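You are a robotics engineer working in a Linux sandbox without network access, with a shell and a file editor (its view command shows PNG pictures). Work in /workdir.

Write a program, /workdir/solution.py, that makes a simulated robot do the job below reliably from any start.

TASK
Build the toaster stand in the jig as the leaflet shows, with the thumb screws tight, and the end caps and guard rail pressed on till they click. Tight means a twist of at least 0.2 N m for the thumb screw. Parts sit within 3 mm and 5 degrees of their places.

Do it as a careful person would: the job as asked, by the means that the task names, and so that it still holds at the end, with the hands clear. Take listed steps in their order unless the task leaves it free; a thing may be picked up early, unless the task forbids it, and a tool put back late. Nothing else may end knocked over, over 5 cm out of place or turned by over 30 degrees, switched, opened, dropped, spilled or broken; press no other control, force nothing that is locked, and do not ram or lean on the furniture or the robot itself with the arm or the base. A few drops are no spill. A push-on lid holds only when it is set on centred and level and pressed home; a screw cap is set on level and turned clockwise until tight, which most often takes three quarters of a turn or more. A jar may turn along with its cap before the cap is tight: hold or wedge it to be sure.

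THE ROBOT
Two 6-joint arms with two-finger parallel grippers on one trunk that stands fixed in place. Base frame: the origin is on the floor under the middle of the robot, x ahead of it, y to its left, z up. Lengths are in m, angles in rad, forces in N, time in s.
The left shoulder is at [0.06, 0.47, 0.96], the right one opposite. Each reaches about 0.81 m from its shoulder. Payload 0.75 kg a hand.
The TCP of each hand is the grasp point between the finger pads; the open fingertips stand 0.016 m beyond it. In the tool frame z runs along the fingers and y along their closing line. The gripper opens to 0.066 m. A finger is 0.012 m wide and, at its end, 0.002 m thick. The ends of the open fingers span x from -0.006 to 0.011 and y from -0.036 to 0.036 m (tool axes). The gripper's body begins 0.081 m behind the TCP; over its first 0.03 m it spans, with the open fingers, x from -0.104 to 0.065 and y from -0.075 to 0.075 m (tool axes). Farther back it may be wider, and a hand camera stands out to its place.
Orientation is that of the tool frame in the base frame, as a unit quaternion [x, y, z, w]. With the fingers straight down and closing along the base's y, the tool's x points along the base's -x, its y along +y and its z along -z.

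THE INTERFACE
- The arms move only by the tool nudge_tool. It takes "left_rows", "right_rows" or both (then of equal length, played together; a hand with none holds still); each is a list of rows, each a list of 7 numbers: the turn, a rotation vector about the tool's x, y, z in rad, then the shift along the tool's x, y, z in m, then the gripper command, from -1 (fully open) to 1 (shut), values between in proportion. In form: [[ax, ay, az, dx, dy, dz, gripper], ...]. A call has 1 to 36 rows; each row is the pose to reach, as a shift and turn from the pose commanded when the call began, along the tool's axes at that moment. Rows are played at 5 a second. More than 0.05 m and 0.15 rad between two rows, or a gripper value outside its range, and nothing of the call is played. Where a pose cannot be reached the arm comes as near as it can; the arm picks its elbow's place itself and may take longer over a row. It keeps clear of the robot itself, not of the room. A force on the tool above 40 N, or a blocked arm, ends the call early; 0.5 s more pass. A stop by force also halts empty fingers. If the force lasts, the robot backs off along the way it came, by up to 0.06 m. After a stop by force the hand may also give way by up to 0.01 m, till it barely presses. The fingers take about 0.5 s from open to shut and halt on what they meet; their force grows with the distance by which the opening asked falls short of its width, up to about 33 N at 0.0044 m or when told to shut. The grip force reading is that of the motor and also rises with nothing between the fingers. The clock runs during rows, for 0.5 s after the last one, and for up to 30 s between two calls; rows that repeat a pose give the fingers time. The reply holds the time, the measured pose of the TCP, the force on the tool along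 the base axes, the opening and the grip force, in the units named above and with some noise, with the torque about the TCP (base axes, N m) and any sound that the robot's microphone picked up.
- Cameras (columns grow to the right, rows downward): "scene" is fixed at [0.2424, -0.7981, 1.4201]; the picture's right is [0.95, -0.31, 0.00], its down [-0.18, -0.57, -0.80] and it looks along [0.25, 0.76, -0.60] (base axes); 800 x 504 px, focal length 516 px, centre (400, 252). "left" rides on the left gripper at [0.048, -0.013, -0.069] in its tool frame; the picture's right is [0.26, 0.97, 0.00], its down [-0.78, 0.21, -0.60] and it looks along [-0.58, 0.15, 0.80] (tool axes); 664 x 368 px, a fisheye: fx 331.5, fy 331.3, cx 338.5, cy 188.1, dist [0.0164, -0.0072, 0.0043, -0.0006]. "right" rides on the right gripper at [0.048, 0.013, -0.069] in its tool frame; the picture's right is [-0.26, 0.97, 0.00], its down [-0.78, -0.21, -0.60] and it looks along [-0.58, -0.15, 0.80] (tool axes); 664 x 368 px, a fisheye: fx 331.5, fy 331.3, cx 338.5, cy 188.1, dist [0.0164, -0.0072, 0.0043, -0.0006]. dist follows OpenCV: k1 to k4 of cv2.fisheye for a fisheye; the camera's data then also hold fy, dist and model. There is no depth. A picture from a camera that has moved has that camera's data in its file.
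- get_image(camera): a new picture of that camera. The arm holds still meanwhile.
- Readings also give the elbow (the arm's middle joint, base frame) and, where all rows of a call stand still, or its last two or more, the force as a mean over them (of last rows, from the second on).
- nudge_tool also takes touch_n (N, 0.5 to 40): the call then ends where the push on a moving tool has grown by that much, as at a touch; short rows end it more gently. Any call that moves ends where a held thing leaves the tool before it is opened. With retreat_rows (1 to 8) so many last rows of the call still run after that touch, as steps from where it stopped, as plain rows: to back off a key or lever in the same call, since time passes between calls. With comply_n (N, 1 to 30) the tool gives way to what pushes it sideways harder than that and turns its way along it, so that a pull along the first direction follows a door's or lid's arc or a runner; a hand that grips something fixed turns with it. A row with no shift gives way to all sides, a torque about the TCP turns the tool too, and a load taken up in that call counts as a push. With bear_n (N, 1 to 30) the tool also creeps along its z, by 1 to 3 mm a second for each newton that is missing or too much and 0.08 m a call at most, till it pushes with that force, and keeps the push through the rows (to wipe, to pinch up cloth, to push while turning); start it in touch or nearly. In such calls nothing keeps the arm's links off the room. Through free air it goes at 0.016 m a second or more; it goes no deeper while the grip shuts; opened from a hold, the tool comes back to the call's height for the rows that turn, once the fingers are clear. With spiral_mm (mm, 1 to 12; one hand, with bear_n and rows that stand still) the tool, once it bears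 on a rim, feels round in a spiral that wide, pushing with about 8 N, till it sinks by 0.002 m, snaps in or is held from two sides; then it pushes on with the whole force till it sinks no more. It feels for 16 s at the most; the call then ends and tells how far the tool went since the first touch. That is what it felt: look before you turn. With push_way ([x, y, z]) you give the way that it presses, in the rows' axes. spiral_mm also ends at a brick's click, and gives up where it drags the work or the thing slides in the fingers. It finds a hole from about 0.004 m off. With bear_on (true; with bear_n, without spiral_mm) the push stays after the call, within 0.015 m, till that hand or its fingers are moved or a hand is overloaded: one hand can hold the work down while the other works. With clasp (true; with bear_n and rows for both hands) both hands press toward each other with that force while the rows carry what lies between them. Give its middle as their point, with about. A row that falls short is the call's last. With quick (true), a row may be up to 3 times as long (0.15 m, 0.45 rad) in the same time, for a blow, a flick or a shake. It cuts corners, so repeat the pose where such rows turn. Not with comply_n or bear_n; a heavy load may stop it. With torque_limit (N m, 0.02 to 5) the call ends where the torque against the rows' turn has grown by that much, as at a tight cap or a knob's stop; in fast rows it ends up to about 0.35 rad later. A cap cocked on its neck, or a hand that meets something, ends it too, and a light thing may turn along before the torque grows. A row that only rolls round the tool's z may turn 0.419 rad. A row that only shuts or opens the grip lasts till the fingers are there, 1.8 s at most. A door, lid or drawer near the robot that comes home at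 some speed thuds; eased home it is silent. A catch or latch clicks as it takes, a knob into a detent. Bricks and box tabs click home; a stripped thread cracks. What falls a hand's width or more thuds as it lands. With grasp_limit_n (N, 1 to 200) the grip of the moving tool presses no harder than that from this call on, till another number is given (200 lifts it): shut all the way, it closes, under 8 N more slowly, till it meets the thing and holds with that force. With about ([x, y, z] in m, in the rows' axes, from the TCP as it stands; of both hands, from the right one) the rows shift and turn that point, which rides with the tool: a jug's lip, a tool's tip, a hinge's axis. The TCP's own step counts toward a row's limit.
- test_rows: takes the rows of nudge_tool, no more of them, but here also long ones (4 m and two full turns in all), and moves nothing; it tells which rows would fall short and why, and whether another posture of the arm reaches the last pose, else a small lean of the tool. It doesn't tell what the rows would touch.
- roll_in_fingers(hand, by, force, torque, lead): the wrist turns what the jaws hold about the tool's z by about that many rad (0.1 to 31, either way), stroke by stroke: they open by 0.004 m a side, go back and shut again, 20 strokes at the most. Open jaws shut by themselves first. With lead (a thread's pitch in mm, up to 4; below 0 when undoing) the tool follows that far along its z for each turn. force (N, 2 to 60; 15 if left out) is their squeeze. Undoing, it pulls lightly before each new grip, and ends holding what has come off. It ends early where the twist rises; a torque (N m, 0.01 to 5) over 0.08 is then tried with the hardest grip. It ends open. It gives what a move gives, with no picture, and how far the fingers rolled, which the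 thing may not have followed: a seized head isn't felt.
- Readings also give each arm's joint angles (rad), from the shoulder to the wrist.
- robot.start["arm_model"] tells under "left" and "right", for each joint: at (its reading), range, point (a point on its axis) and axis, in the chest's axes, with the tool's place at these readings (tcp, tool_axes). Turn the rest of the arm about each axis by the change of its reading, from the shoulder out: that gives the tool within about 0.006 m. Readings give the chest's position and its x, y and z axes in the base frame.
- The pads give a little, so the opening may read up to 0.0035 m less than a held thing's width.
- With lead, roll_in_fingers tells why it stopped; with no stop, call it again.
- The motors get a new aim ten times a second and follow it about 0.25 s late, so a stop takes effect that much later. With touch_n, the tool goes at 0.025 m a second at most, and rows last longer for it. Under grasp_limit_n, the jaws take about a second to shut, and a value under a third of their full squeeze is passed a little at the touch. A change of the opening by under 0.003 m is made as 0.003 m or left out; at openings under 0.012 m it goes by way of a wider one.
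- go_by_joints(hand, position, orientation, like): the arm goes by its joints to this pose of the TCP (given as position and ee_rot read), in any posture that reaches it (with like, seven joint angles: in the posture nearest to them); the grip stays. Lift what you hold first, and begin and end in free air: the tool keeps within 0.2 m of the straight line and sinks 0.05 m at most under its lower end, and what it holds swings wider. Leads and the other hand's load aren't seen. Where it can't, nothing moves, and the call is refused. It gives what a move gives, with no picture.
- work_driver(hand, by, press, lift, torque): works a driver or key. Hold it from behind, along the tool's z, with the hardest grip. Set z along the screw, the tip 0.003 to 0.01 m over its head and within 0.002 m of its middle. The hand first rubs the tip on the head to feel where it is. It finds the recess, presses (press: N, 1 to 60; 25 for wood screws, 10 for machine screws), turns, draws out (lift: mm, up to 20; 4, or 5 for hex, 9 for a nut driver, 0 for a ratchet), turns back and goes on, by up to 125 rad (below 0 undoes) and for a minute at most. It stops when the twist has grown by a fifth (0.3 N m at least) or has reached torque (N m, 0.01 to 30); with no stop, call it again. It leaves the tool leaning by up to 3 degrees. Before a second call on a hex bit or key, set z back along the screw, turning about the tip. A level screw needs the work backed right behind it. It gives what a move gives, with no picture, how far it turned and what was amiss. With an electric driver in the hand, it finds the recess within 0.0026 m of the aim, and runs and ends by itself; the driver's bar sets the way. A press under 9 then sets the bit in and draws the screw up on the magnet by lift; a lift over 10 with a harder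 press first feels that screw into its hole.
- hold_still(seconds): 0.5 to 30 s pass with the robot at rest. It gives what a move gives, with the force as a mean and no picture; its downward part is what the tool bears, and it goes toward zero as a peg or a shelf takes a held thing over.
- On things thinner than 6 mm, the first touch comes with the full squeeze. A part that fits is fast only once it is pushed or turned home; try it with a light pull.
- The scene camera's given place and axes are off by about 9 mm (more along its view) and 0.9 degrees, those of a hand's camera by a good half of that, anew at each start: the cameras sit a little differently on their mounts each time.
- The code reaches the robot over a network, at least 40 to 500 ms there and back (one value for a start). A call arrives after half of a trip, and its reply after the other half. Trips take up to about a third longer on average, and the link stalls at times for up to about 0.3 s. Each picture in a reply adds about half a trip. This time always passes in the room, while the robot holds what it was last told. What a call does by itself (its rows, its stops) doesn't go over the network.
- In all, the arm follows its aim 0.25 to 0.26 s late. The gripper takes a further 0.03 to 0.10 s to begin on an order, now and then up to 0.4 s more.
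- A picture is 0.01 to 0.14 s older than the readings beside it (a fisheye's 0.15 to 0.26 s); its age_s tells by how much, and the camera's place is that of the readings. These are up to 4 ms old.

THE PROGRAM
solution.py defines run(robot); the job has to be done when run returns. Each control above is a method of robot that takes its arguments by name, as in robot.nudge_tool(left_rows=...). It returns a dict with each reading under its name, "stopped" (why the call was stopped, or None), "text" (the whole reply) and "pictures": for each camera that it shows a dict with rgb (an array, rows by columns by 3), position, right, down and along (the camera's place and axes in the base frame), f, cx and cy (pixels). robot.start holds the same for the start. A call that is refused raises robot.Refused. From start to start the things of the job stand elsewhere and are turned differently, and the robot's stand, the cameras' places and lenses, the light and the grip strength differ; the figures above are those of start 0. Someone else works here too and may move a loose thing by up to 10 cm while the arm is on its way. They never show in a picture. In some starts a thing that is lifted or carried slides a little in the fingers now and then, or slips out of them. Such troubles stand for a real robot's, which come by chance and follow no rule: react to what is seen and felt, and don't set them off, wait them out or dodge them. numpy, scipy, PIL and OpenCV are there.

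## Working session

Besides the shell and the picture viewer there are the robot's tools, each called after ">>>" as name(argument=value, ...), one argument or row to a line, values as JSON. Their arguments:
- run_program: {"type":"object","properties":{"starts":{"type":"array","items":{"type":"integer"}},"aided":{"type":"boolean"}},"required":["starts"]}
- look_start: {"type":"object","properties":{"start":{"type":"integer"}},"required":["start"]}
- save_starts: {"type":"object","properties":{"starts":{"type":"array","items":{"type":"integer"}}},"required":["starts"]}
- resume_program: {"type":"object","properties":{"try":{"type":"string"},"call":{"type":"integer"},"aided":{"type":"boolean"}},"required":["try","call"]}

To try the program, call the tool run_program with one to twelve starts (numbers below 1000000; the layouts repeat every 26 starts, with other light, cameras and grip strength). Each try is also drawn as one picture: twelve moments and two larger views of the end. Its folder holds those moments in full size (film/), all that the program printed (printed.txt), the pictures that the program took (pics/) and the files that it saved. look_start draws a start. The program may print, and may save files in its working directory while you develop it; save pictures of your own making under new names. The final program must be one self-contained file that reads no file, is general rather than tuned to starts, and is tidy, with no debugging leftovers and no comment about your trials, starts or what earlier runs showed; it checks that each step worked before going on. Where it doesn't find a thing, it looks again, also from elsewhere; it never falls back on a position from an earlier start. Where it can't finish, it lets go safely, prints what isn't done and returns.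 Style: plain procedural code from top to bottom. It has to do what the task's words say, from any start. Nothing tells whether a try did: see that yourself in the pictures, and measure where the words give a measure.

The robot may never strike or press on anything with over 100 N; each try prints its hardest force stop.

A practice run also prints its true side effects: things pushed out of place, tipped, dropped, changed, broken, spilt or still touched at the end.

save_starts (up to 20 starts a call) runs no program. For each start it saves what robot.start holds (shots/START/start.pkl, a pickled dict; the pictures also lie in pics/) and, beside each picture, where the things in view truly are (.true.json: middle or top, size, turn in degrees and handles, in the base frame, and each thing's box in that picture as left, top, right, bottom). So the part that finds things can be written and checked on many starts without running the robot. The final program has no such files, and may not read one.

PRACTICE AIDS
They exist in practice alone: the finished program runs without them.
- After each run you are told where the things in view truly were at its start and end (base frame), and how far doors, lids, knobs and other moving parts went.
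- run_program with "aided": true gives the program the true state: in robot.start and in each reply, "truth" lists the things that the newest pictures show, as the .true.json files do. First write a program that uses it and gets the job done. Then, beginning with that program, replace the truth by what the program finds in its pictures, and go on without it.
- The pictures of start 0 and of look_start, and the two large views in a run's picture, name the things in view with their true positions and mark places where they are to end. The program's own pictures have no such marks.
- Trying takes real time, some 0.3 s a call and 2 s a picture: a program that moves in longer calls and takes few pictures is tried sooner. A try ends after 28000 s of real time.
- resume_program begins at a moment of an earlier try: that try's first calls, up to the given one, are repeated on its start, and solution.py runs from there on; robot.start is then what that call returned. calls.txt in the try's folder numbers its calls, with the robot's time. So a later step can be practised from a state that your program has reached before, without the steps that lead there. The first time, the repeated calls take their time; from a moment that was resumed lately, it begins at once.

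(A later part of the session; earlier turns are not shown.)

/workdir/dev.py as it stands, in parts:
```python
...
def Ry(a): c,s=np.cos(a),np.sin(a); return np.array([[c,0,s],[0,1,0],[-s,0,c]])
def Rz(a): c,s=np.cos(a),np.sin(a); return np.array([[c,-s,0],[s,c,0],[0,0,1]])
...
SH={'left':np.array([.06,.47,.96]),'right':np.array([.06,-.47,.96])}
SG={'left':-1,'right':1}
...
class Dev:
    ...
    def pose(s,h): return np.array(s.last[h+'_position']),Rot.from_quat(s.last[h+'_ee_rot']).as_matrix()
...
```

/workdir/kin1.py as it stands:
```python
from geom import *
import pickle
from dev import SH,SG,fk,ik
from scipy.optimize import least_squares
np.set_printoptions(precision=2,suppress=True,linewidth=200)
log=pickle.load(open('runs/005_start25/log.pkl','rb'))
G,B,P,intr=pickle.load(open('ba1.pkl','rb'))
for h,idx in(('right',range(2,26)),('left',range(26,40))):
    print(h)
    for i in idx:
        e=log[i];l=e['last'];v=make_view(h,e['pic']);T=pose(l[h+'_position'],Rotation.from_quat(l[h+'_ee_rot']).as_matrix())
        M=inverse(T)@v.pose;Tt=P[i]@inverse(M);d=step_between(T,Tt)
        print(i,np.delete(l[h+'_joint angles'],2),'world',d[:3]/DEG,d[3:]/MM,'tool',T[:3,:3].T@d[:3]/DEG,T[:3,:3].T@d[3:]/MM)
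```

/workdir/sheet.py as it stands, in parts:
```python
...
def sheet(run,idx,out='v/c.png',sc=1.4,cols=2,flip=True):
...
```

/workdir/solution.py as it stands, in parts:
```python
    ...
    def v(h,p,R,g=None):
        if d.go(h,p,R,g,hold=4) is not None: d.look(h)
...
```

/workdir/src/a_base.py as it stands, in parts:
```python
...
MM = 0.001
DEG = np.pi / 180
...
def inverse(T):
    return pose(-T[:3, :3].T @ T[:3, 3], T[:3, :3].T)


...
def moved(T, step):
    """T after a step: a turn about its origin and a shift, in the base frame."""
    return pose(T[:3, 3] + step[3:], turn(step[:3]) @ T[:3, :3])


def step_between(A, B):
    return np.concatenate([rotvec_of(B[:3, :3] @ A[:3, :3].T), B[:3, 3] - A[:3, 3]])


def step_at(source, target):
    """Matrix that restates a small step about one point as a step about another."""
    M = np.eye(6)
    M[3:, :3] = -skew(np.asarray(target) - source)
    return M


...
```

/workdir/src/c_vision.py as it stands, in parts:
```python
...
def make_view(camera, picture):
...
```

```bash
cd /workdir; cat ba0.py ba1.py; python kin1.py; cat solution.py; cat sheet.py tr.py
```

```text
from geom import *
import pickle,time
log=pickle.load(open('runs/005_start25/log.pkl','rb'))
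S=shapes(G0)
rz=lambda a:turn(Z*a*DEG)
f1=pose((.441,-.408,.749),rz(-3))@pose((0,-.009,0))
B=dict(jig=('jig',pose((.553,-.04,.74))),f1=('frame',f1),f2=('frame',f1@pose((0,-.065,0))),
 ftray=('ftray',pose((.441,-.408,.74),rz(-3))),
 b1=('brace',pose((.449,-.266,.764),rz(-3))),b2=('brace',pose((.447,-.31,.764),rz(-3))),b3=('brace',pose((.444,-.354,.764),rz(-3))),
 shelf=('shelf',pose((.473,.2785,.761),rz(90))),stray=('stray',pose((.473,.272,.74))),rail=('rail',pose((.473,.415,.749))),ptray=('ptray',pose((.311,-.04,.74))))
if __name__=='__main__':
  block=gather([(S[s],T) for s,T in B.values()])
  ims=[]
  for i in map(int,sys.argv[1:]):
    e=log[i];v=make_view(e['cam'],e['pic']);h=e['cam']
    t=time.time()
    for sig in (1,0.3):
        L=[(outline(v,S[s],T,block,spacing=8),T) for s,T in B.values()]
        c=np.array(e['last'][h+'_position']) if h!='scene' else v.pose[:3,3]
        d=search([(v,l,-step_at(c,T[:3,3])) for l,T in L],np.diag([(2.5*DEG)**2]*3+[.006**2]*3)*sig**2,3000)
        v.pose=moved(v.pose,step_at(c,v.pose[:3,3])@d)
        print(i,d[:3]/DEG,d[3:]/MM,time.time()-t,sum(len(l.index) for l,T in L))
    ims.append(draw(v,[outline(v,S[s],T,block) for s,T in B.values()],sc=1.4))
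  cv2.imwrite('v/c.png',np.vstack([np.hstack(ims[i:i+2]) for i in range(0,len(ims),2)]))
from ba0 import *
import os
G=dict(G0); G.update(th_x=46,sh_x=46,ft_y0=-100,ft_y1=168,pt_x0=-25,pt_x1=92,pt_y0=-168,pt_y1=175,rk_y=125,rk_x0=79,rk_x1=85,rp_x=66,bt_w=4,pin_tip=64,pin_hi=58,tr_hi=168,tr_lo=152)
views=[make_view(e['cam'],e['pic']) for e in log[:-1]]
masks={}
for h in HANDS:
    m=np.max([v.image.mean(-1) for v in views if v.camera==h],0)<105
    masks[h]=cv2.dilate(m.astype(np.uint8),np.ones((7,7),np.uint8))>0
B={k:list(v) for k,v in B.items()}
B['ptray2']=['ptray',pose((.309,-.039,.74))]
B0={k:v[1].copy() for k,v in B.items()}
def present(i): return [k for k in B if k!=('ptray2' if i<11 else 'ptray')]
def sub(l,k):
    return Record(**{a:b[k] for a,b in vars(l).items()})
def lines(i,S,block,sp=4):
    v=views[i];out={}
    for k in present(i):
        l=outline(v,S[B[k][0]],B[k][1],block,spacing=sp)
        l=sub(l,~masks[v.camera][l.pixels[:,1].round().astype(int),l.pixels[:,0].round().astype(int)])
        if len(l.index): out[k]=l
    return out
if __name__=='__main__':
  S=shapes(G)
  block=gather([(S[s],T) for k,(s,T) in B.items() if k!='ptray2'])
  for i,v in enumerate(views):
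    for sig in (1,0.3):
        L=lines(i,S,block,8);c=np.array(log[i]['last'][v.camera+'_position'])
        if sig==1:
            pre=np.array([-2,-4,-2,0,0,0] if v.camera=='right' else [1.6,.7,3.2,0,0,0])*DEG
            v.pose=moved(v.pose,step_at(c,v.pose[:3,3])@pre);L=lines(i,S,block,8)
        d=search([(v,l,-step_at(c,B[k][1][:3,3])) for k,l in L.items()],np.diag([(1.5*DEG)**2]*3+[.006**2]*3)*sig**2,3000)
        v.pose=moved(v.pose,step_at(c,v.pose[:3,3])@d)
    v.maps={}
  gk=list(G);bk=list(B);nG=len(gk);nB=len(bk);nV=len(views);n=nG+6*nB+6*nV+8
  Gp=dict(G);intr=np.zeros(8);f0=views[0].focal.copy();c0=views[0].centre.copy()
  for it,blur in enumerate([4,4,3,3,2,2,1.5,1.5,1,1,.8,.8]):
    S=shapes(G);block=gather([(S[s],T) for k,(s,T) in B.items() if k!='ptray2'])
    dS={s:[] for s in S}
    for j,k in enumerate(gk):
        G2=dict(G);G2[k]+=1e-5;S2=shapes(G2)
        for s in S:
            if S2[s].points.shape==S[s].points.shape:
                d=(S2[s].points-S[s].points)/1e-5
                if 1e-6<np.abs(d).max()<.01: dS[s].append((j,d))
    H=np.zeros((n,n));b=np.zeros(n);stat=[]
    for i,v in enumerate(views):
        tw=0;tn=0;te=0
        for k,l in lines(i,S,block).items():
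            s,T=B[k];find_edges(v,l,int(blur*2.5)+1);t,w=pull_of(l,np.zeros(len(l.index)),blur)
            J=np.zeros((len(t),n));o=nG+6*bk.index(k);J[:,o:o+6]=l.rate
            o=nG+6*nB+6*i;J[:,o:o+6]=-l.rate@step_at(v.pose[:3,3],T[:3,3])
            for j,d in dS[s]: J[:,j]=(l.rate[:,3:]*(d[l.index]@T[:3,:3].T)).sum(1)
            o=n-8+4*HANDS.index(v.camera)
            J[:,o:o+2]=l.normal;J[:,o+2]=(l.normal*(l.pixels-v.centre)).sum(1)/331;J[:,o+3]=l.rim*(l.tone==1)
            t=t-J[:,o+3]*intr[o-n+8+3]
            w=w/4;H+=J.T@(J*w[:,None]);b+=J.T@(w*t);tw+=w.sum()*4;tn+=len(w);te+=(w*4*t*t).sum()
        stat.append((tw/max(tn,1),np.sqrt(te/max(tw,1e-9)),tn))
    pr=np.r_[[1/4.**2]*nG,np.concatenate([[1/(.02*DEG)**2]*2+[1/(.4*DEG)**2]+[1/(.0004 if 'tray' not in k else .0004)**2]*2+[1/(.0004 if k not in('jig','ftray','stray','ptray','ptray2') else .00002)**2] for k in bk]),([1/(1*DEG)**2]*3+[1/.005**2]*3)*nV,[1/1.**2]*8]
    r=np.r_[[Gp[k]-G[k] for k in gk],np.concatenate([step_between(B[k][1],B0[k]) for k in bk]),np.zeros(6*nV),-intr]
    d=np.linalg.solve(H+np.diag(pr),b+pr*r)*(1.5 if blur>1 else 1)
    for j,k in enumerate(gk): G[k]+=d[j]
    for j,k in enumerate(bk): B[k][1]=moved(B[k][1],d[nG+6*j:nG+6*j+6])
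    intr+=d[-8:]
    for i,v in enumerate(views):
        v.pose=moved(v.pose,d[nG+6*nB+6*i:][:6]);o=4*HANDS.index(v.camera);v.centre=c0+intr[o:o+2];v.focal=f0+intr[o+2]
    print(it,np.mean(stat,0),intr.round(2),flush=True)
  sd=np.sqrt(np.diag(np.linalg.inv(H+np.diag(pr))))
  print(' '.join(f'{k}={G[k]:.1f}({sd[j]:.1f})' for j,k in enumerate(gk)))
  for k in bk: print(k,(B[k][1][:3,3]*1000).round(1),round(yaw_of(B[k][1])/DEG,2))
  print([(i,round(a,2),round(b,2)) for i,(a,b,c) in enumerate(np.array(stat).tolist())])
  pickle.dump((G,B,[v.pose for v in views],intr),open('ba1.pkl','wb'))
right
2 [ 0.61  1.01  0.92 -0.4   0.48  0.54] world [ 2.24 -2.29  0.07] [-8.39 14.24  8.09] tool [-0.98 -2.93  0.87] [-3.62 16.26 -7.82]
3 [ 0.67  0.48  1.33 -0.12  1.02  0.36] world [ 0.91 -3.86 -1.85] [-0.29  8.64  5.62] tool [ 1.05 -3.93  1.62] [-4.38  8.18 -4.49]
4 [ 0.51  1.02  0.63 -0.13  1.27  0.53] world [ 0.03 -4.15 -2.33] [-0.08  5.84  5.13] tool [ 0.56 -4.15  2.25] [-1.23  5.85 -4.97]
5 [0.61 0.68 1.36 0.   1.12 0.61] world [-0.65 -4.32 -1.71] [0.75 4.39 0.99] tool [ 0.62 -4.3   1.77] [-0.73  4.38 -1.06]
6 [0.59 0.72 1.26 0.15 1.38 0.54] world [-2.01 -4.36 -2.09] [ 0.6   2.52 -2.42] tool [ 1.41 -4.36  2.53] [-1.21  2.52  2.18]
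7 [ 0.64  0.6   1.5   0.01  1.06 -0.4 ] world [-0.07 -3.8  -1.57] [0.28 6.06 1.28] tool [ 3.29 -1.88  1.59] [-5.35  2.84 -1.32]
8 [0.75 0.59 1.45 0.18 1.33 0.69] world [-1.62 -4.67 -1.88] [-0.14  2.87 -3.93] tool [ 1.04 -4.64  2.3 ] [-0.92  2.92  3.79]
9 [0.87 0.57 1.55 0.01 1.02 0.86] world [ 0.33 -4.01 -1.65] [0.21 5.78 0.59] tool [-0.35 -4.    1.67] [-0.2   5.78 -0.62]
10 [ 0.98  0.51  1.76 -0.2   0.8   1.12] world [ 1.67 -3.49 -0.81] [-3.15  8.91  2.39] tool [-1.52 -3.48  1.12] [ 2.72  8.88 -2.98]
11 [ 0.92  0.47  1.87  0.03  0.64 -0.15] world [ 1.5  -2.97 -1.15] [-4.3   8.47  2.3 ] tool [ 1.98 -2.78  0.84] [-5.48  7.96 -1.42]
12 [ 0.84  0.46  1.95  0.64  0.49 -1.27] world [ 0.33 -1.73 -1.46] [-4.52 -1.99  0.39] tool [ 2.18 -0.32  0.6 ] [ 1.63  4.51 -1.21]
13 [ 0.96  0.55  1.53  0.12  0.92 -0.69] world [ 1.18 -2.85 -1.79] [-3.98  7.44  1.3 ] tool [ 3.13 -1.16  1.26] [-7.56  3.95  0.03]
14 [ 0.87  0.22  1.41 -0.    1.53  0.87] world [-0.02 -4.73 -2.79] [1.09 5.64 0.58] tool [ 0.01 -4.67  2.88] [-1.12  5.62 -0.71]
15 [0.42 0.13 1.59 0.14 1.74 0.42] world [-3.27 -4.34 -2.82] [ 2.6   0.91 -3.39] tool [ 2.09 -4.34  3.77] [-3.61  0.9   2.29]
16 [0.06 0.41 1.13 0.04 2.04 0.07] world [-4.64 -3.4  -2.89] [ 3.02 -0.66 -2.61] tool [ 2.99 -3.45  4.54] [-3.85 -0.68  1.08]
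17 [0.06 0.26 1.46 0.03 1.61 0.06] world [-3.61 -3.41 -2.67] [ 2.99 -1.67 -0.19] tool [ 3.02 -3.46  3.27] [-2.97 -1.66 -0.42]
18 [0.51 0.31 1.35 0.01 1.49 1.56] world [-1.94 -3.94 -2.88] [1.5  2.13 1.09] tool [-2.47 -3.65  2.86] [ 1.1   2.36 -1.08]
19 [ 0.52  0.36  1.5  -0.14  1.35  2.13] world [-1.75 -4.15 -1.82] [0.41 3.32 1.97] tool [-3.81 -1.74  2.45] [ 2.96  0.41 -2.47]
20 [ 0.55  0.51  1.58 -0.3   1.24  2.24] world [-1.24 -4.46 -0.77] [1.13 5.15 2.47] tool [-3.97 -1.24  2.18] [ 4.06  1.13 -4.01]
21 [ 0.54  0.55  1.63 -0.32  1.15  2.26] world [-1.08 -4.29 -0.59] [0.83 5.37 2.14] tool [-3.86 -1.09  1.97] [ 4.37  0.85 -3.79]
22 [ 0.62  0.43  1.9  -0.32  1.06  2.37] world [-0.61 -4.28 -0.32] [0.18 5.56 1.46] tool [-3.9  -0.61  1.78] [ 4.71  0.17 -3.29]
23 [0.64 0.2  2.12 0.01 0.82 1.42] world [-0.61 -3.78 -1.18] [0.22 2.83 1.47] tool [-2.25 -3.1   1.18] [ 1.85  2.15 -1.47]
24 [ 0.64 -0.06  1.73  0.    1.49  0.64] world [-0.9  -4.61 -2.76] [3.04 2.51 1.03] tool [ 0.85 -4.58  2.81] [-3.01  2.51 -1.11]
25 [ 0.26 -0.54  2.15  0.01  1.53  0.26] world [-2.17 -3.95 -3.02] [ 4.12 -3.07  2.63] tool [ 2.18 -3.98  2.98] [-4.13 -3.04 -2.64]
left
26 [0.38 0.56 1.01 0.18 1.97 0.41] world [1.72 0.62 3.06] [2.67 0.52 2.43] tool [-0.25  0.61 -3.5 ] [-1.38  0.51 -3.33]
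27 [0.43 0.47 1.57 0.13 1.36 0.39] world [1.24 0.23 3.09] [0.68 0.26 0.49] tool [-0.32  0.21 -3.32] [-0.51  0.26 -0.66]
28 [0.27 0.39 1.8  0.07 1.13 0.23] world [1.06 0.4  3.2 ] [-0.2  -1.55  0.97] tool [-0.43  0.37 -3.35] [ 0.38 -1.55 -0.9 ]
29 [0.26 0.4  1.74 0.02 1.   1.47] world [0.84 0.19 3.16] [ 1.4  -0.46  0.75] tool [-0.42 -0.71 -3.16] [-0.03 -1.47 -0.76]
30 [ 0.42  0.29  2.06 -0.33  0.84  1.88] world [ 0.87 -0.93  2.95] [1.34 0.85 1.06] tool [-0.17 -1.11 -3.01] [-1.48 -0.96 -0.73]
31 [0.58 0.59 1.4  0.01 1.14 0.58] world [0.39 0.01 3.2 ] [0.67 0.9  0.31] tool [-0.39 -0.01 -3.2 ] [-0.68  0.89 -0.32]
32 [0.68 0.6  1.56 0.01 0.99 0.67] world [0.61 0.01 3.17] [ 0.6   1.37 -0.03] tool [-0.58  0.01 -3.17] [-0.6   1.37  0.02]
33 [ 0.63  0.68  1.25 -0.12  1.33 -0.73] world [0.87 0.31 3.28] [0.08 2.25 1.2 ] tool [ 0.69  0.89 -3.21] [ 2.37  0.47 -0.82]
34 [ 0.88  0.66  1.38 -0.03  1.3  -0.16] world [ 1.22 -0.02  3.28] [0.34 2.08 0.69] tool [ 0.    1.04 -3.34] [ 1.74  1.33 -0.37]
35 [ 0.86  0.62  1.58 -0.    0.96 -0.18] world [0.86 0.53 3.15] [-0.19  2.67 -0.2 ] tool [ 0.07  1.   -3.15] [2.4  1.17 0.23]
36 [0.86 0.61 1.6  0.01 0.95 0.85] world [ 0.74 -0.23  2.96] [ 1.21  2.13 -0.29] tool [-0.71 -0.21 -2.97] [-1.19  2.14  0.29]
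37 [0.96 0.57 1.59 0.   1.   0.97] world [0.89 0.   3.33] [ 2.81  1.57 -0.15] tool [-0.85  0.05 -3.34] [-2.82  1.55  0.14]
38 [ 0.94  0.55  1.63  0.16  0.64 -0.39] world [0.51 1.64 2.77] [ 0.14  2.33 -1.74] tool [ 0.37  1.03 -3.07] [2.59 0.93 0.92]
39 [ 0.78  0.56  1.23 -0.04  1.19  0.26] world [0.14 0.44 3.13] [ 0.28  0.82 -0.34] tool [-0.44  0.44 -3.1 ] [0.22 0.85 0.3 ]
import sys; sys.path.insert(0,'/workdir')
from dev import *
def run(robot):
    d=Dev(robot)
    def v(h,p,R,g=None):
        if d.go(h,p,R,g,hold=4) is not None: d.look(h)
    L,Rr='left','right'
    d.go(L,[0.3,0.35,1.03],tool())
    d.go(Rr,[0.33,-0.2,1.08],tool())
    d.go(Rr,[0.6,-0.3,1.15],tool(0,80))
    d.go(L,[0.6,0.3,1.15],tool(0,80))
    for g in (-1,-0.5,0,0.4,1):
        v(Rr,[0.6,-0.3,1.15],tool(0,80),g)
    for g in (-1,-0.5,0,0.4,1):
        v(L,[0.6,0.3,1.15],tool(0,80),g)
    d.go(Rr,[0.35,-0.3,1.1],tool(0,0),-1)
    d.go(Rr,[0.36,-0.13,0.95],tool(0,0),-1)
    d.go(L,[0.4,0.3,1.1],tool(-45,50),-1)
    d.go(L,[0.36,0.13,1.02],tool(-90,55),-1)
    for r in (0,45,90,135,-45,-90):
        d.go(Rr,[0.36,-0.13,0.95],tool(r,0),-1)
        d.look(L); d.look('scene')
    d.go(Rr,[0.36,-0.13,0.95],tool(0,0),1)
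    d.look(L)
    d.go(Rr,[0.36,-0.13,0.95],tool(90,0),1)
    d.look(L)
    d.go(Rr,[0.5,-0.2,1.0],tool(30,50),1)
    d.look(L); d.look('scene')
    d.save()
import sys,pickle,cv2,numpy as np
def sheet(run,idx,out='v/c.png',sc=1.4,cols=2,flip=True):
    log=pickle.load(open(f'runs/{run}/log.pkl','rb'))
    ims=[]
    for i in idx:
        im=np.ascontiguousarray(log[i]['pic']['rgb'][:,:,::-1])
        if flip and log[i]['cam']!='scene': im=np.ascontiguousarray(im[::-1,::-1])
        im=cv2.resize(im,(int(664*sc),int(368*sc)),interpolation=cv2.INTER_CUBIC)
        cv2.putText(im,str(i),(5,25),0,0.8,(0,0,255),2);ims.append(im)
    while len(ims)%cols: ims.append(ims[0]*0)
    cv2.imwrite(out,np.vstack([np.hstack(ims[i:i+cols]) for i in range(0,len(ims),cols)]))
if __name__=='__main__':
    sheet(sys.argv[1],[int(i) for i in sys.argv[3:]],sys.argv[2])
import json,sys,pickle
def things(s):
    out={}
    for c in ('scene','left','right'):
        for t in json.load(open(f'shots/{s}/pics/000_{c}.true.json'))['things']:
            out[(t['name'],tuple(t['centre']))]=t
    return sorted(out.values(),key=lambda t:(t['name'],t['centre'][1]))
if __name__=='__main__':
  for s in map(int,sys.argv[1:]):
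    d=pickle.load(open(f'shots/{s}/start.pkl','rb'))
    print('start',s,'chest',d['chest position'],d['chest axes'][0],'cam',d['pictures']['scene']['position'],d['pictures']['scene']['f'], 'sh',d['arm_model']['left']['point'][1],d['arm_model']['right']['point'][1])
    for t in things(s):
        print('  ',t['name'],t['centre'],t['yaw'],t['tilt'],t['foot_top_z'],{k:v for k,v in t.items() if k not in('name','centre','yaw','tilt','foot_top_z','box','size')})
```

View /workdir/start0/pics/000_scene.png

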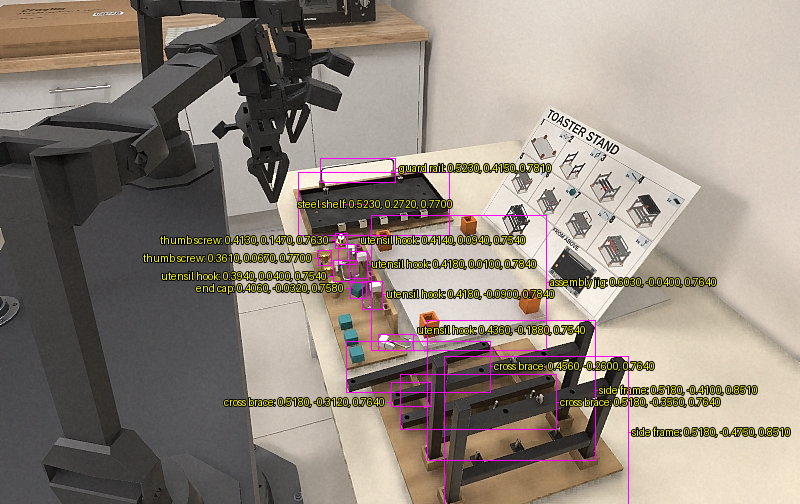

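```bash
cd /workdir; cat > kin2.py <<'E'
from geom import *
import pickle
from dev import SH,SG,fk,ik,Rx,Ry,Rz
from scipy.optimize import least_squares
np.set_printoptions(precision=2,suppress=True,linewidth=200)
log=pickle.load(open('runs/005_start25/log.pkl','rb'))
G,B,P,intr=pickle.load(open('ba1.pkl','rb'))
def chain(h,q):
    s=SG[h];R1=Rz(s*q[0]);R2=R1@Ry(q[1]);e=SH[h]+R2@[.0596,0,.3];R3=R2@Ry(q[2]);w=e+R3@[0,0,.3]
    R4=R3@Rz(s*q[3]);R5=R4@Ry(q[4]);R6=R5@Rz(s*q[5])
    ax=np.array([s*Z,R1@Y,R1@Y,s*R3@Z,R4@Y,s*R5@Z]);pt=np.array([SH[h],SH[h],e,w,w,w])
    return ax,pt,pose(w+R6@[0,0,.2],R6),e,w
def grav(h,q):
    ax,pt,T,e,w=chain(h,q)
    ms=[(1,.79,SH[h]+(e-SH[h])*.68),(2,.32,e+(w-e)*.35),(3,.41,e+(w-e)*.85),(4,.11,w+T[:3,2]*.04),(5,.65,w+T[:3,2]*.1)]
    return np.array([sum(m*9.81*np.cross(c-pt[j],-Z)@ax[j] for k,m,c in ms if k>=j) for j in range(6)])
for h,idx in(('right',range(2,26)),('left',range(26,40))):
    D=[]
    for i in idx:
        e=log[i];l=e['last'];v=make_view(h,e['pic']);q=np.delete(l[h+'_joint angles'],2);qp=np.delete(log[i-1]['last'][h+'_joint angles'],2)
        T=chain(h,q)[2];M=inverse(T)@v.pose
        D.append((q,np.sign(q-qp),M,P[i],grav(h,q)))
    Ms=np.array([step_between(D[0][2],d[2]) for d in D]);print('M var',Ms.std(0)[:3]/DEG,Ms.std(0)[3:]/MM, D[0][2][:3,3]/MM)
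    for name,use in dict(off=[0,1],base=[0,1,2],gain=[0,1,3],sag=[0,1,4],back=[0,1,5],sagback=[0,1,4,5],all=[0,1,2,3,4,5]).items():
        def res(x):
            p=np.zeros((6,6));p[use]=x.reshape(-1,6);r=[]
            for q,s,M,Pt,g in D:
                qq=q+p[0]*DEG+p[3]*DEG*(q-[.6,.5,1.5,0,1.2,.6])+p[4]*DEG*g+p[5]*DEG*s
                T=chain(h,qq)[2]
                T=moved(T,step_at(SH[h],T[:3,3])@np.r_[p[2,:3]*DEG,p[2,3:]*MM])
                C=T@moved(M,np.r_[p[1,:3]*DEG,p[1,3:]*MM])
                d=step_between(C,Pt);r+=[*d[:3]/DEG/.15,*d[3:]/MM/.5]
            return np.r_[r,(p/np.array([[2]*6,[.6]*3+[5]*3,[.3]*3+[2]*3,[1]*6,[.5]*6,[.3]*6]))[use].ravel()]
        o=least_squares(res,np.zeros(6*len(use)),loss='soft_l1')
        r=o.fun[:6*len(D)].reshape(-1,6)
        print(h,name,'cost',round(o.cost,1),'rms deg',r[:,:3].std(0)*.15,'mm',r[:,3:].std(0)*.5)
        for u,x in zip(use,o.x.reshape(-1,6)): print('     ',['off','mount','base','gain','sag','back'][u],x)
    print(r*([.15]*3+[.5]*3))
E
python kin2.py
```

```text
M var [0.06 0.06 0.05] [0.44 0.48 0.32] [ 48.39  13.09 -69.78]
right off cost 141.2 rms deg [0.16 0.11 0.1 ] mm [0.78 1.97 1.59]
      off [ 1.61 -0.93  1.44 -2.91 -2.79  4.56]
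      mount [ 0.04 -0.82  0.22  0.43 -0.23  0.42]
right base cost 49.4 rms deg [0.1  0.12 0.08] mm [0.49 1.18 0.43]
      off [ 1.11 -0.05  0.26 -2.82 -2.68  4.07]
      mount [-0.01 -0.69  0.2  -0.66 -0.34 -0.55]
      base [-0.23 -0.06  0.03 -6.75  0.15  1.16]
right gain cost 119.5 rms deg [0.16 0.1  0.12] mm [0.85 1.82 1.31]
      off [ 1.63 -0.98  1.42 -2.9  -2.73  4.56]
      mount [ 0.08 -0.81  0.21 -0.01 -0.47  0.95]
      gain [ 0.44  0.4   0.01 -0.1   0.04  0.02]
right sag cost 126.3 rms deg [0.14 0.12 0.08] mm [0.76 2.05 1.19]
      off [ 1.65 -1.51  1.93 -2.94 -2.66  4.59]
      mount [ 0.06 -0.78  0.22  0.14 -0.35  1.12]
      sag [-0.    0.08 -0.18  0.22  0.3   0.  ]
right back cost 139.5 rms deg [0.16 0.1  0.1 ] mm [0.74 2.   1.58]
      off [ 1.62 -0.93  1.45 -2.93 -2.79  4.58]
      mount [ 0.03 -0.81  0.22  0.41 -0.23  0.4 ]
      back [-0.02  0.01 -0.03 -0.03 -0.02 -0.01]
right sagback cost 125.4 rms deg [0.15 0.13 0.08] mm [0.73 2.04 1.14]
      off [ 1.64 -1.51  2.04 -2.94 -2.67  4.59]
      mount [ 0.05 -0.81  0.22  0.14 -0.32  0.95]
      sag [-0.    0.08 -0.2   0.18  0.32  0.  ]
      back [-0.01 -0.02 -0.02 -0.03  0.03 -0.01]
right all cost 44.0 rms deg [0.12 0.12 0.05] mm [0.48 1.1  0.3 ]
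      off [ 1.07 -0.51  0.91 -2.85 -2.59  4.03]
      mount [-0.05 -0.7   0.2  -0.61 -0.21 -0.53]
      base [-0.23 -0.04  0.02 -6.94  0.35  0.83]
      gain [-0.01 -0.36 -0.09 -0.33  0.06 -0.01]
      sag [-0.    0.06 -0.22  0.16  0.31  0.  ]
      back [-0.   -0.   -0.03  0.01 -0.01 -0.02]
[[-0.2   0.37 -0.02  0.05  0.22  0.09]
 [-0.05 -0.07 -0.02  0.77  0.58  0.34]
 [ 0.25  0.08 -0.    0.03 -1.24  0.21]
 [ 0.08 -0.04  0.03 -0.03 -0.66 -0.19]
 [ 0.1   0.    0.07 -0.23 -0.18  0.13]
 [-0.08  0.05  0.08  0.2  -0.16  0.35]
 [-0.05 -0.16  0.17 -0.84  0.12 -0.94]
 [ 0.08  0.16 -0.1   1.26 -0.26  0.01]
 [ 0.03  0.   -0.03  0.43  0.17 -0.13]
 [-0.05 -0.14 -0.07 -0.72  0.72  0.01]
 [ 0.39  0.17 -0.    0.24 -5.07 -0.34]
 [ 0.1  -0.05  0.03 -0.43 -0.07  0.29]
 [ 0.   -0.16  0.04 -0.2   0.04 -0.11]
 [-0.08 -0.03 -0.04 -0.23  0.82 -0.31]
 [-0.02  0.03  0.01  0.83 -0.04  0.3 ]
 [-0.04  0.08 -0.02  0.07  0.08 -0.17]
 [ 0.03  0.02 -0.06  0.45 -0.06  0.07]
 [ 0.    0.04  0.   -0.55  0.07 -0.36]
 [-0.04  0.03  0.    0.11  0.14 -0.03]
 [-0.03  0.06 -0.02  0.09  0.   -0.2 ]
 [ 0.02 -0.08  0.   -0.3   0.32  0.12]
 [ 0.13 -0.03  0.   -0.02 -0.17  0.34]
 [ 0.01 -0.11  0.04 -0.23 -0.22 -0.14]
 [-0.03  0.06 -0.02 -0.21  0.19  0.35]]
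M var [0.06 0.06 0.04] [0.87 0.51 0.39] [ 47.74 -11.35 -69.49]
left off cost 42.5 rms deg [0.15 0.15 0.1 ] mm [0.77 1.   0.55]
      off [-0.04  0.73 -0.68 -0.67  0.92  3.26]
      mount [ 0.52 -0.23 -0.18  0.74 -0.63 -2.9 ]
left base cost 30.2 rms deg [0.11 0.14 0.09] mm [0.67 0.64 0.45]
      off [-0.02  0.38  0.06 -0.48  0.81  3.21]
      mount [ 0.56 -0.27 -0.16  0.68 -0.83 -1.58]
      base [ 0.03 -0.3  -0.    2.45 -1.45  0.05]
left gain cost 32.2 rms deg [0.15 0.15 0.11] mm [0.57 0.71 0.34]
      off [-0.03  0.74 -0.66 -0.7   0.9   3.32]
      mount [ 0.55 -0.21 -0.16  0.75 -0.95 -3.27]
      gain [-0.38  0.27  0.41  0.51  0.28  0.12]
left sag cost 38.3 rms deg [0.13 0.16 0.1 ] mm [0.72 0.94 0.48]
      off [-0.05  0.56  0.29 -0.68  0.92  3.28]
      mount [ 0.53 -0.21 -0.17  1.   -0.67 -3.14]
      sag [-0.    0.03 -0.33 -0.43 -0.    0.  ]
left back cost 39.0 rms deg [0.14 0.16 0.1 ] mm [0.72 0.95 0.42]
      off [-0.03  0.76 -0.71 -0.67  0.95  3.28]
      mount [ 0.52 -0.25 -0.17  0.74 -0.5  -2.97]
      back [-0.01 -0.02  0.06 -0.02  0.03 -0.  ]
left sagback cost 36.8 rms deg [0.14 0.15 0.09] mm [0.74 0.88 0.42]
      off [-0.04  0.58  0.16 -0.67  0.94  3.27]
      mount [ 0.52 -0.23 -0.17  0.98 -0.59 -3.25]
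      sag [-0.    0.03 -0.29 -0.58 -0.04 -0.  ]
      back [-0.02 -0.01  0.03 -0.02  0.06  0.  ]
left all cost 25.9 rms deg [0.11 0.14 0.07] mm [0.56 0.61 0.34]
      off [-0.06  0.64  0.29 -0.49  0.78  3.21]
      mount [ 0.56 -0.28 -0.15  0.66 -0.76 -2.47]
      base [ 0.   -0.31  0.    1.41 -1.15  0.52]
      gain [-0.14 -0.29 -0.09  0.4   0.17  0.05]
      sag [ 0.    0.01 -0.15 -0.06  0.13 -0.  ]
      back [-0.02  0.01  0.06 -0.    0.05 -0.  ]
[[-0.12  0.1  -0.04  1.71  1.13  0.83]
 [-0.05 -0.22 -0.05 -0.11  0.06 -0.53]
 [ 0.27 -0.19  0.13  0.07 -1.6  -0.25]
 [ 0.    0.05  0.03  0.1  -0.45 -0.15]
 [-0.05 -0.12  0.02 -0.09  0.02  0.04]
 [-0.13 -0.19 -0.03 -0.23  0.31 -0.36]
 [ 0.01 -0.1  -0.01 -0.06 -0.02  0.01]
 [-0.04  0.01 -0.01  0.28  0.41 -0.01]
 [ 0.13  0.07  0.01 -0.56 -0.3   0.45]
 [ 0.13  0.06  0.03 -0.33  0.02  0.16]
 [ 0.03 -0.1  -0.19 -0.13  0.71 -0.08]
 [ 0.12  0.32  0.11  0.97 -0.01  0.04]
 [ 0.18  0.08  0.05  0.24 -0.48  0.35]
 [ 0.   -0.07 -0.06 -0.29 -0.18 -0.15]]
```

```bash
cd /workdir; for s in $(seq 0 27); do python tr.py $s | head -1; done; python - <<'E'
import pickle
d=pickle.load(open('shots/3/start.pkl','rb'))
print(d['arm_model']);print({k:v for k,v in d['pictures']['left'].items() if k!='rgb'});print(d.keys())
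E
pip list 2>/dev/null; which gcc cc g++ clang
```

```text
start 0 chest [-0.0, 0.0, 0.9599] [1.0, 0.0, 0.0] cam [ 0.2424 -0.7981  1.4201] 515.8 sh [0.06, 0.47, 0.0] [0.06, -0.47, 0.0]
start 1 chest [0.0, -0.0001, 0.9601] [1.0, 0.0004, 0.0] cam [0.2569 0.0873 1.8525] 594.4 sh [0.06, 0.47, 0.0] [0.06, -0.47, 0.0]
start 2 chest [0.0001, -0.0, 0.96] [1.0, 0.0, 0.0] cam [ 0.0276 -1.0901  1.5941] 692.4 sh [0.06, 0.47, 0.0] [0.06, -0.47, 0.0]
start 3 chest [-0.0, -0.0001, 0.9601] [1.0, 0.0, 0.0] cam [-0.0997  0.3877  1.4872] 626.6 sh [0.06, 0.47, 0.0] [0.06, -0.47, 0.0]
start 4 chest [0.0001, -0.0001, 0.9599] [1.0, 0.0004, 0.0] cam [ 0.3331 -0.7369  1.509 ] 459.0 sh [0.06, 0.47, 0.0] [0.06, -0.47, 0.0]
start 5 chest [0.0, 0.0, 0.96] [1.0, 0.0004, 0.0] cam [0.2628 0.7058 1.5022] 512.1 sh [0.06, 0.47, 0.0] [0.06, -0.47, 0.0]
start 6 chest [-0.0, -0.0, 0.96] [1.0, 0.0, 0.0] cam [-0.042   0.4515  1.9529] 692.4 sh [0.06, 0.47, 0.0] [0.06, -0.47, 0.0]
start 7 chest [-0.0002, -0.0, 0.9598] [1.0, 0.0, 0.0] cam [-0.0309 -1.109   1.7157] 692.4 sh [0.06, 0.47, 0.0] [0.06, -0.47, 0.0]
start 8 chest [-0.0, -0.0001, 0.96] [1.0, 0.0, 0.0] cam [0.0656 0.2366 1.6703] 625.5 sh [0.06, 0.47, 0.0] [0.06, -0.47, 0.0]
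start 9 chest [-0.0, 0.0, 0.9599] [1.0, 0.0, 0.0] cam [ 0.0227 -0.84    1.2223] 665.4 sh [0.06, 0.47, 0.0] [0.06, -0.47, 0.0]
start 10 chest [0.0, -0.0, 0.96] [1.0, 0.0, 0.0] cam [ 0.1241 -1.2187  1.6971] 688.3 sh [0.06, 0.47, 0.0] [0.06, -0.47, 0.0]
start 11 chest [0.0, 0.0001, 0.9599] [1.0, 0.0, 0.0] cam [ 0.2051 -0.8363  1.3731] 558.6 sh [0.06, 0.47, 0.0] [0.06, -0.47, 0.0]
start 12 chest [0.0003, 0.0002, 0.9601] [1.0, 0.0, 0.0] cam [ 0.0179 -0.8145  1.4318] 628.1 sh [0.06, 0.47, 0.0] [0.06, -0.47, 0.0]
start 13 chest [0.0001, -0.0001, 0.96] [1.0, 0.0, 0.0] cam [0.2422 0.808  1.1567] 632.3 sh [0.06, 0.47, 0.0] [0.06, -0.47, 0.0]
start 14 chest [0.0003, 0.0, 0.9599] [1.0, 0.0, 0.0] cam [ 0.1175 -1.4001  1.963 ] 692.4 sh [0.06, 0.47, 0.0] [0.06, -0.47, 0.0]
start 15 chest [-0.0, 0.0001, 0.96] [1.0, 0.0, 0.0] cam [ 0.2863 -0.9114  1.4241] 501.5 sh [0.06, 0.47, 0.0] [0.06, -0.47, 0.0]
start 16 chest [-0.0002, 0.0002, 0.9601] [1.0, 0.0, 0.0] cam [ 0.0174 -1.1346  1.7224] 692.4 sh [0.06, 0.47, 0.0] [0.06, -0.47, 0.0]
start 17 chest [-0.0, 0.0001, 0.96] [1.0, 0.0, 0.0] cam [ 0.0368 -0.8749  1.3831] 692.4 sh [0.06, 0.47, 0.0] [0.06, -0.47, 0.0]
start 18 chest [-0.0001, 0.0001, 0.96] [1.0, 0.0004, 0.0] cam [ 0.2858 -0.7974  1.4567] 497.0 sh [0.06, 0.47, 0.0] [0.06, -0.47, 0.0]
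start 19 chest [-0.0, 0.0001, 0.96] [1.0, 0.0, 0.0] cam [ 0.0336 -1.0628  1.6688] 692.4 sh [0.06, 0.47, 0.0] [0.06, -0.47, 0.0]
start 20 chest [0.0001, 0.0, 0.9599] [1.0, 0.0, 0.0] cam [ 0.0427 -0.8806  1.3796] 659.0 sh [0.06, 0.47, 0.0] [0.06, -0.47, 0.0]
start 21 chest [0.0001, -0.0001, 0.9599] [1.0, 0.0, 0.0] cam [0.2883 0.6561 1.6005] 486.9 sh [0.06, 0.47, 0.0] [0.06, -0.47, 0.0]
start 22 chest [-0.0, 0.0003, 0.9601] [1.0, 0.0, 0.0] cam [ 0.1382 -0.8637  1.4349] 638.7 sh [0.06, 0.47, 0.0] [0.06, -0.47, 0.0]
start 23 chest [-0.0001, 0.0001, 0.9601] [1.0, 0.0, 0.0] cam [ 0.2125 -0.3163  1.7899] 499.8 sh [0.06, 0.47, 0.0] [0.06, -0.47, 0.0]
start 24 chest [0.0001, -0.0, 0.96] [1.0, 0.0, 0.0] cam [ 0.1547 -0.7614  1.5053] 525.4 sh [0.06, 0.47, 0.0] [0.06, -0.47, 0.0]
start 25 chest [0.0, -0.0001, 0.9599] [1.0, 0.0004, 0.0] cam [0.0991 0.1772 1.804 ] 656.4 sh [0.06, 0.47, 0.0] [0.06, -0.47, 0.0]
start 26 chest [-0.0, -0.0002, 0.96] [1.0, 0.0, 0.0] cam [ 0.3635 -0.8242  1.4166] 509.3 sh [0.06, 0.47, 0.0] [0.06, -0.47, 0.0]
start 27 chest [0.0002, -0.0, 0.9599] [1.0, 0.0, 0.0] cam [0.2584 0.7392 1.4597] 526.4 sh [0.06, 0.47, 0.0] [0.06, -0.47, 0.0]
{'left': {'at': [1.03498, 1.00269, 0.0, 0.29531, 0.0014, 1.86227, 1.02905], 'range': [[-3.05433, 3.05433], [-1.81514, 1.22173], [0.0, 0.0], [0.03491, 3.10669], [-3.05433, 3.05433], [-1.8326, 2.19911], [-3.05433, 3.05433]], 'point': [[0.06, 0.47, -0.0481], [0.06, 0.47, 0.0], [0.06, 0.47, 0.0], [0.2055, 0.225, 0.1112], [0.3038, 0.0594, 0.1651], [0.353, -0.0234, 0.192], [0.3518, -0.0218, 0.0873]], 'axis': [[0.0, 0.0, -1.0], [0.8599, 0.5105, 0.0], [0.0, 0.0, 0.0], [0.8599, 0.5105, 0.0], [-0.4917, 0.8281, -0.2694], [0.86, 0.5102, -0.0013], [0.0107, -0.0155, 0.9998]], 'slides': [False, False, False, False, False, False, False], 'tcp':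 [0.3509, -0.0203, -0.0077], 'tool_axes': [[-0.9999, 0.0054, 0.01], [0.0055, 0.9999, 0.0154], [-0.0099, 0.0155, -0.9998]]}, 'right': {'at': [0.00367, -0.17349, 0.0, 1.97309, -0.00297, 1.35595, 0.00279], 'range': [[-3.05433, 3.05433], [-1.81514, 1.22173], [0.0, 0.0], [0.03491, 3.10669], [-3.05433, 3.05433], [-1.8326, 2.19911], [-3.05433, 3.05433]], 'point': [[0.06, -0.47, -0.048], [0.06, -0.47, 0.0], [0.06, -0.47, 0.0], [0.0669, -0.47, 0.3058], [0.2617, -0.4693, 0.2604], [0.3591, -0.4689, 0.2377], [0.3576, -0.4692, 0.133]], 'axis': [[0.0, 0.0, 1.0], [-0.0037, 1.0, 0.0], [0.0, 0.0, 0.0], [-0.0037, 1.0, 0.0], [0.9739, 0.0036, -0.2268], [-0.0043, 1.0, -0.0028], [-0.014, -0.0029, -0.9999]], 'slides': [False, False, False, False, False, False, False], 'tcp': [0.3564, -0.4695, 0.038], 'tool_axes': [[-0.9999, -0.0007, 0.0132], [-0.0008, 1.0, -0.0029], [-0.0132, -0.0029, -0.9999]]}}
{'position': array([ 0.3032, -0.0349,  1.0219]), 'right': array([-0.2511,  0.9678,  0.0166]), 'down': array([0.7826, 0.1929, 0.5919]), 'along': array([ 0.5697,  0.1615, -0.8059]), 'f': 331.5, 'cx': 338.5, 'cy': 188.1, 'fy': 331.3, 'dist': array([ 0.0164, -0.0072,  0.0043, -0.0006]), 'model': 'fisheye', 'age_s': 0.156}
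dict_keys(['stopped', 'text', 'time', 'left_position', 'left_ee_rot', 'left_force', 'left_wrist_torque', 'left_opening', 'left_finger_force', 'left_joint angles', 'left_elbow', 'right_position', 'right_ee_rot', 'right_force', 'right_wrist_torque', 'right_opening', 'right_finger_force', 'right_joint angles', 'right_elbow', 'chest position', 'chest axes', 'pictures', 'arm_model'])which: no gcc in (/usr/local/sbin:/usr/local/bin:/usr/sbin:/usr/bin:/sbin:/bin)
which: no cc in (/usr/local/sbin:/usr/local/bin:/usr/sbin:/usr/bin:/sbin:/bin)
which: no g++ in (/usr/local/sbin:/usr/local/bin:/usr/sbin:/usr/bin:/sbin:/bin)
which: no clang in (/usr/local/sbin:/usr/local/bin:/usr/sbin:/usr/bin:/sbin:/bin)
```

```bash
cd /workdir; python - <<'E'
from sheet import *
sheet('006_start13',[0,2,4,5],sc=1.5,flip=False)
sheet('006_start13',[10,12,14,16,22,23],'v/d.png',sc=1.4)
E
```

```text
(no output)
```

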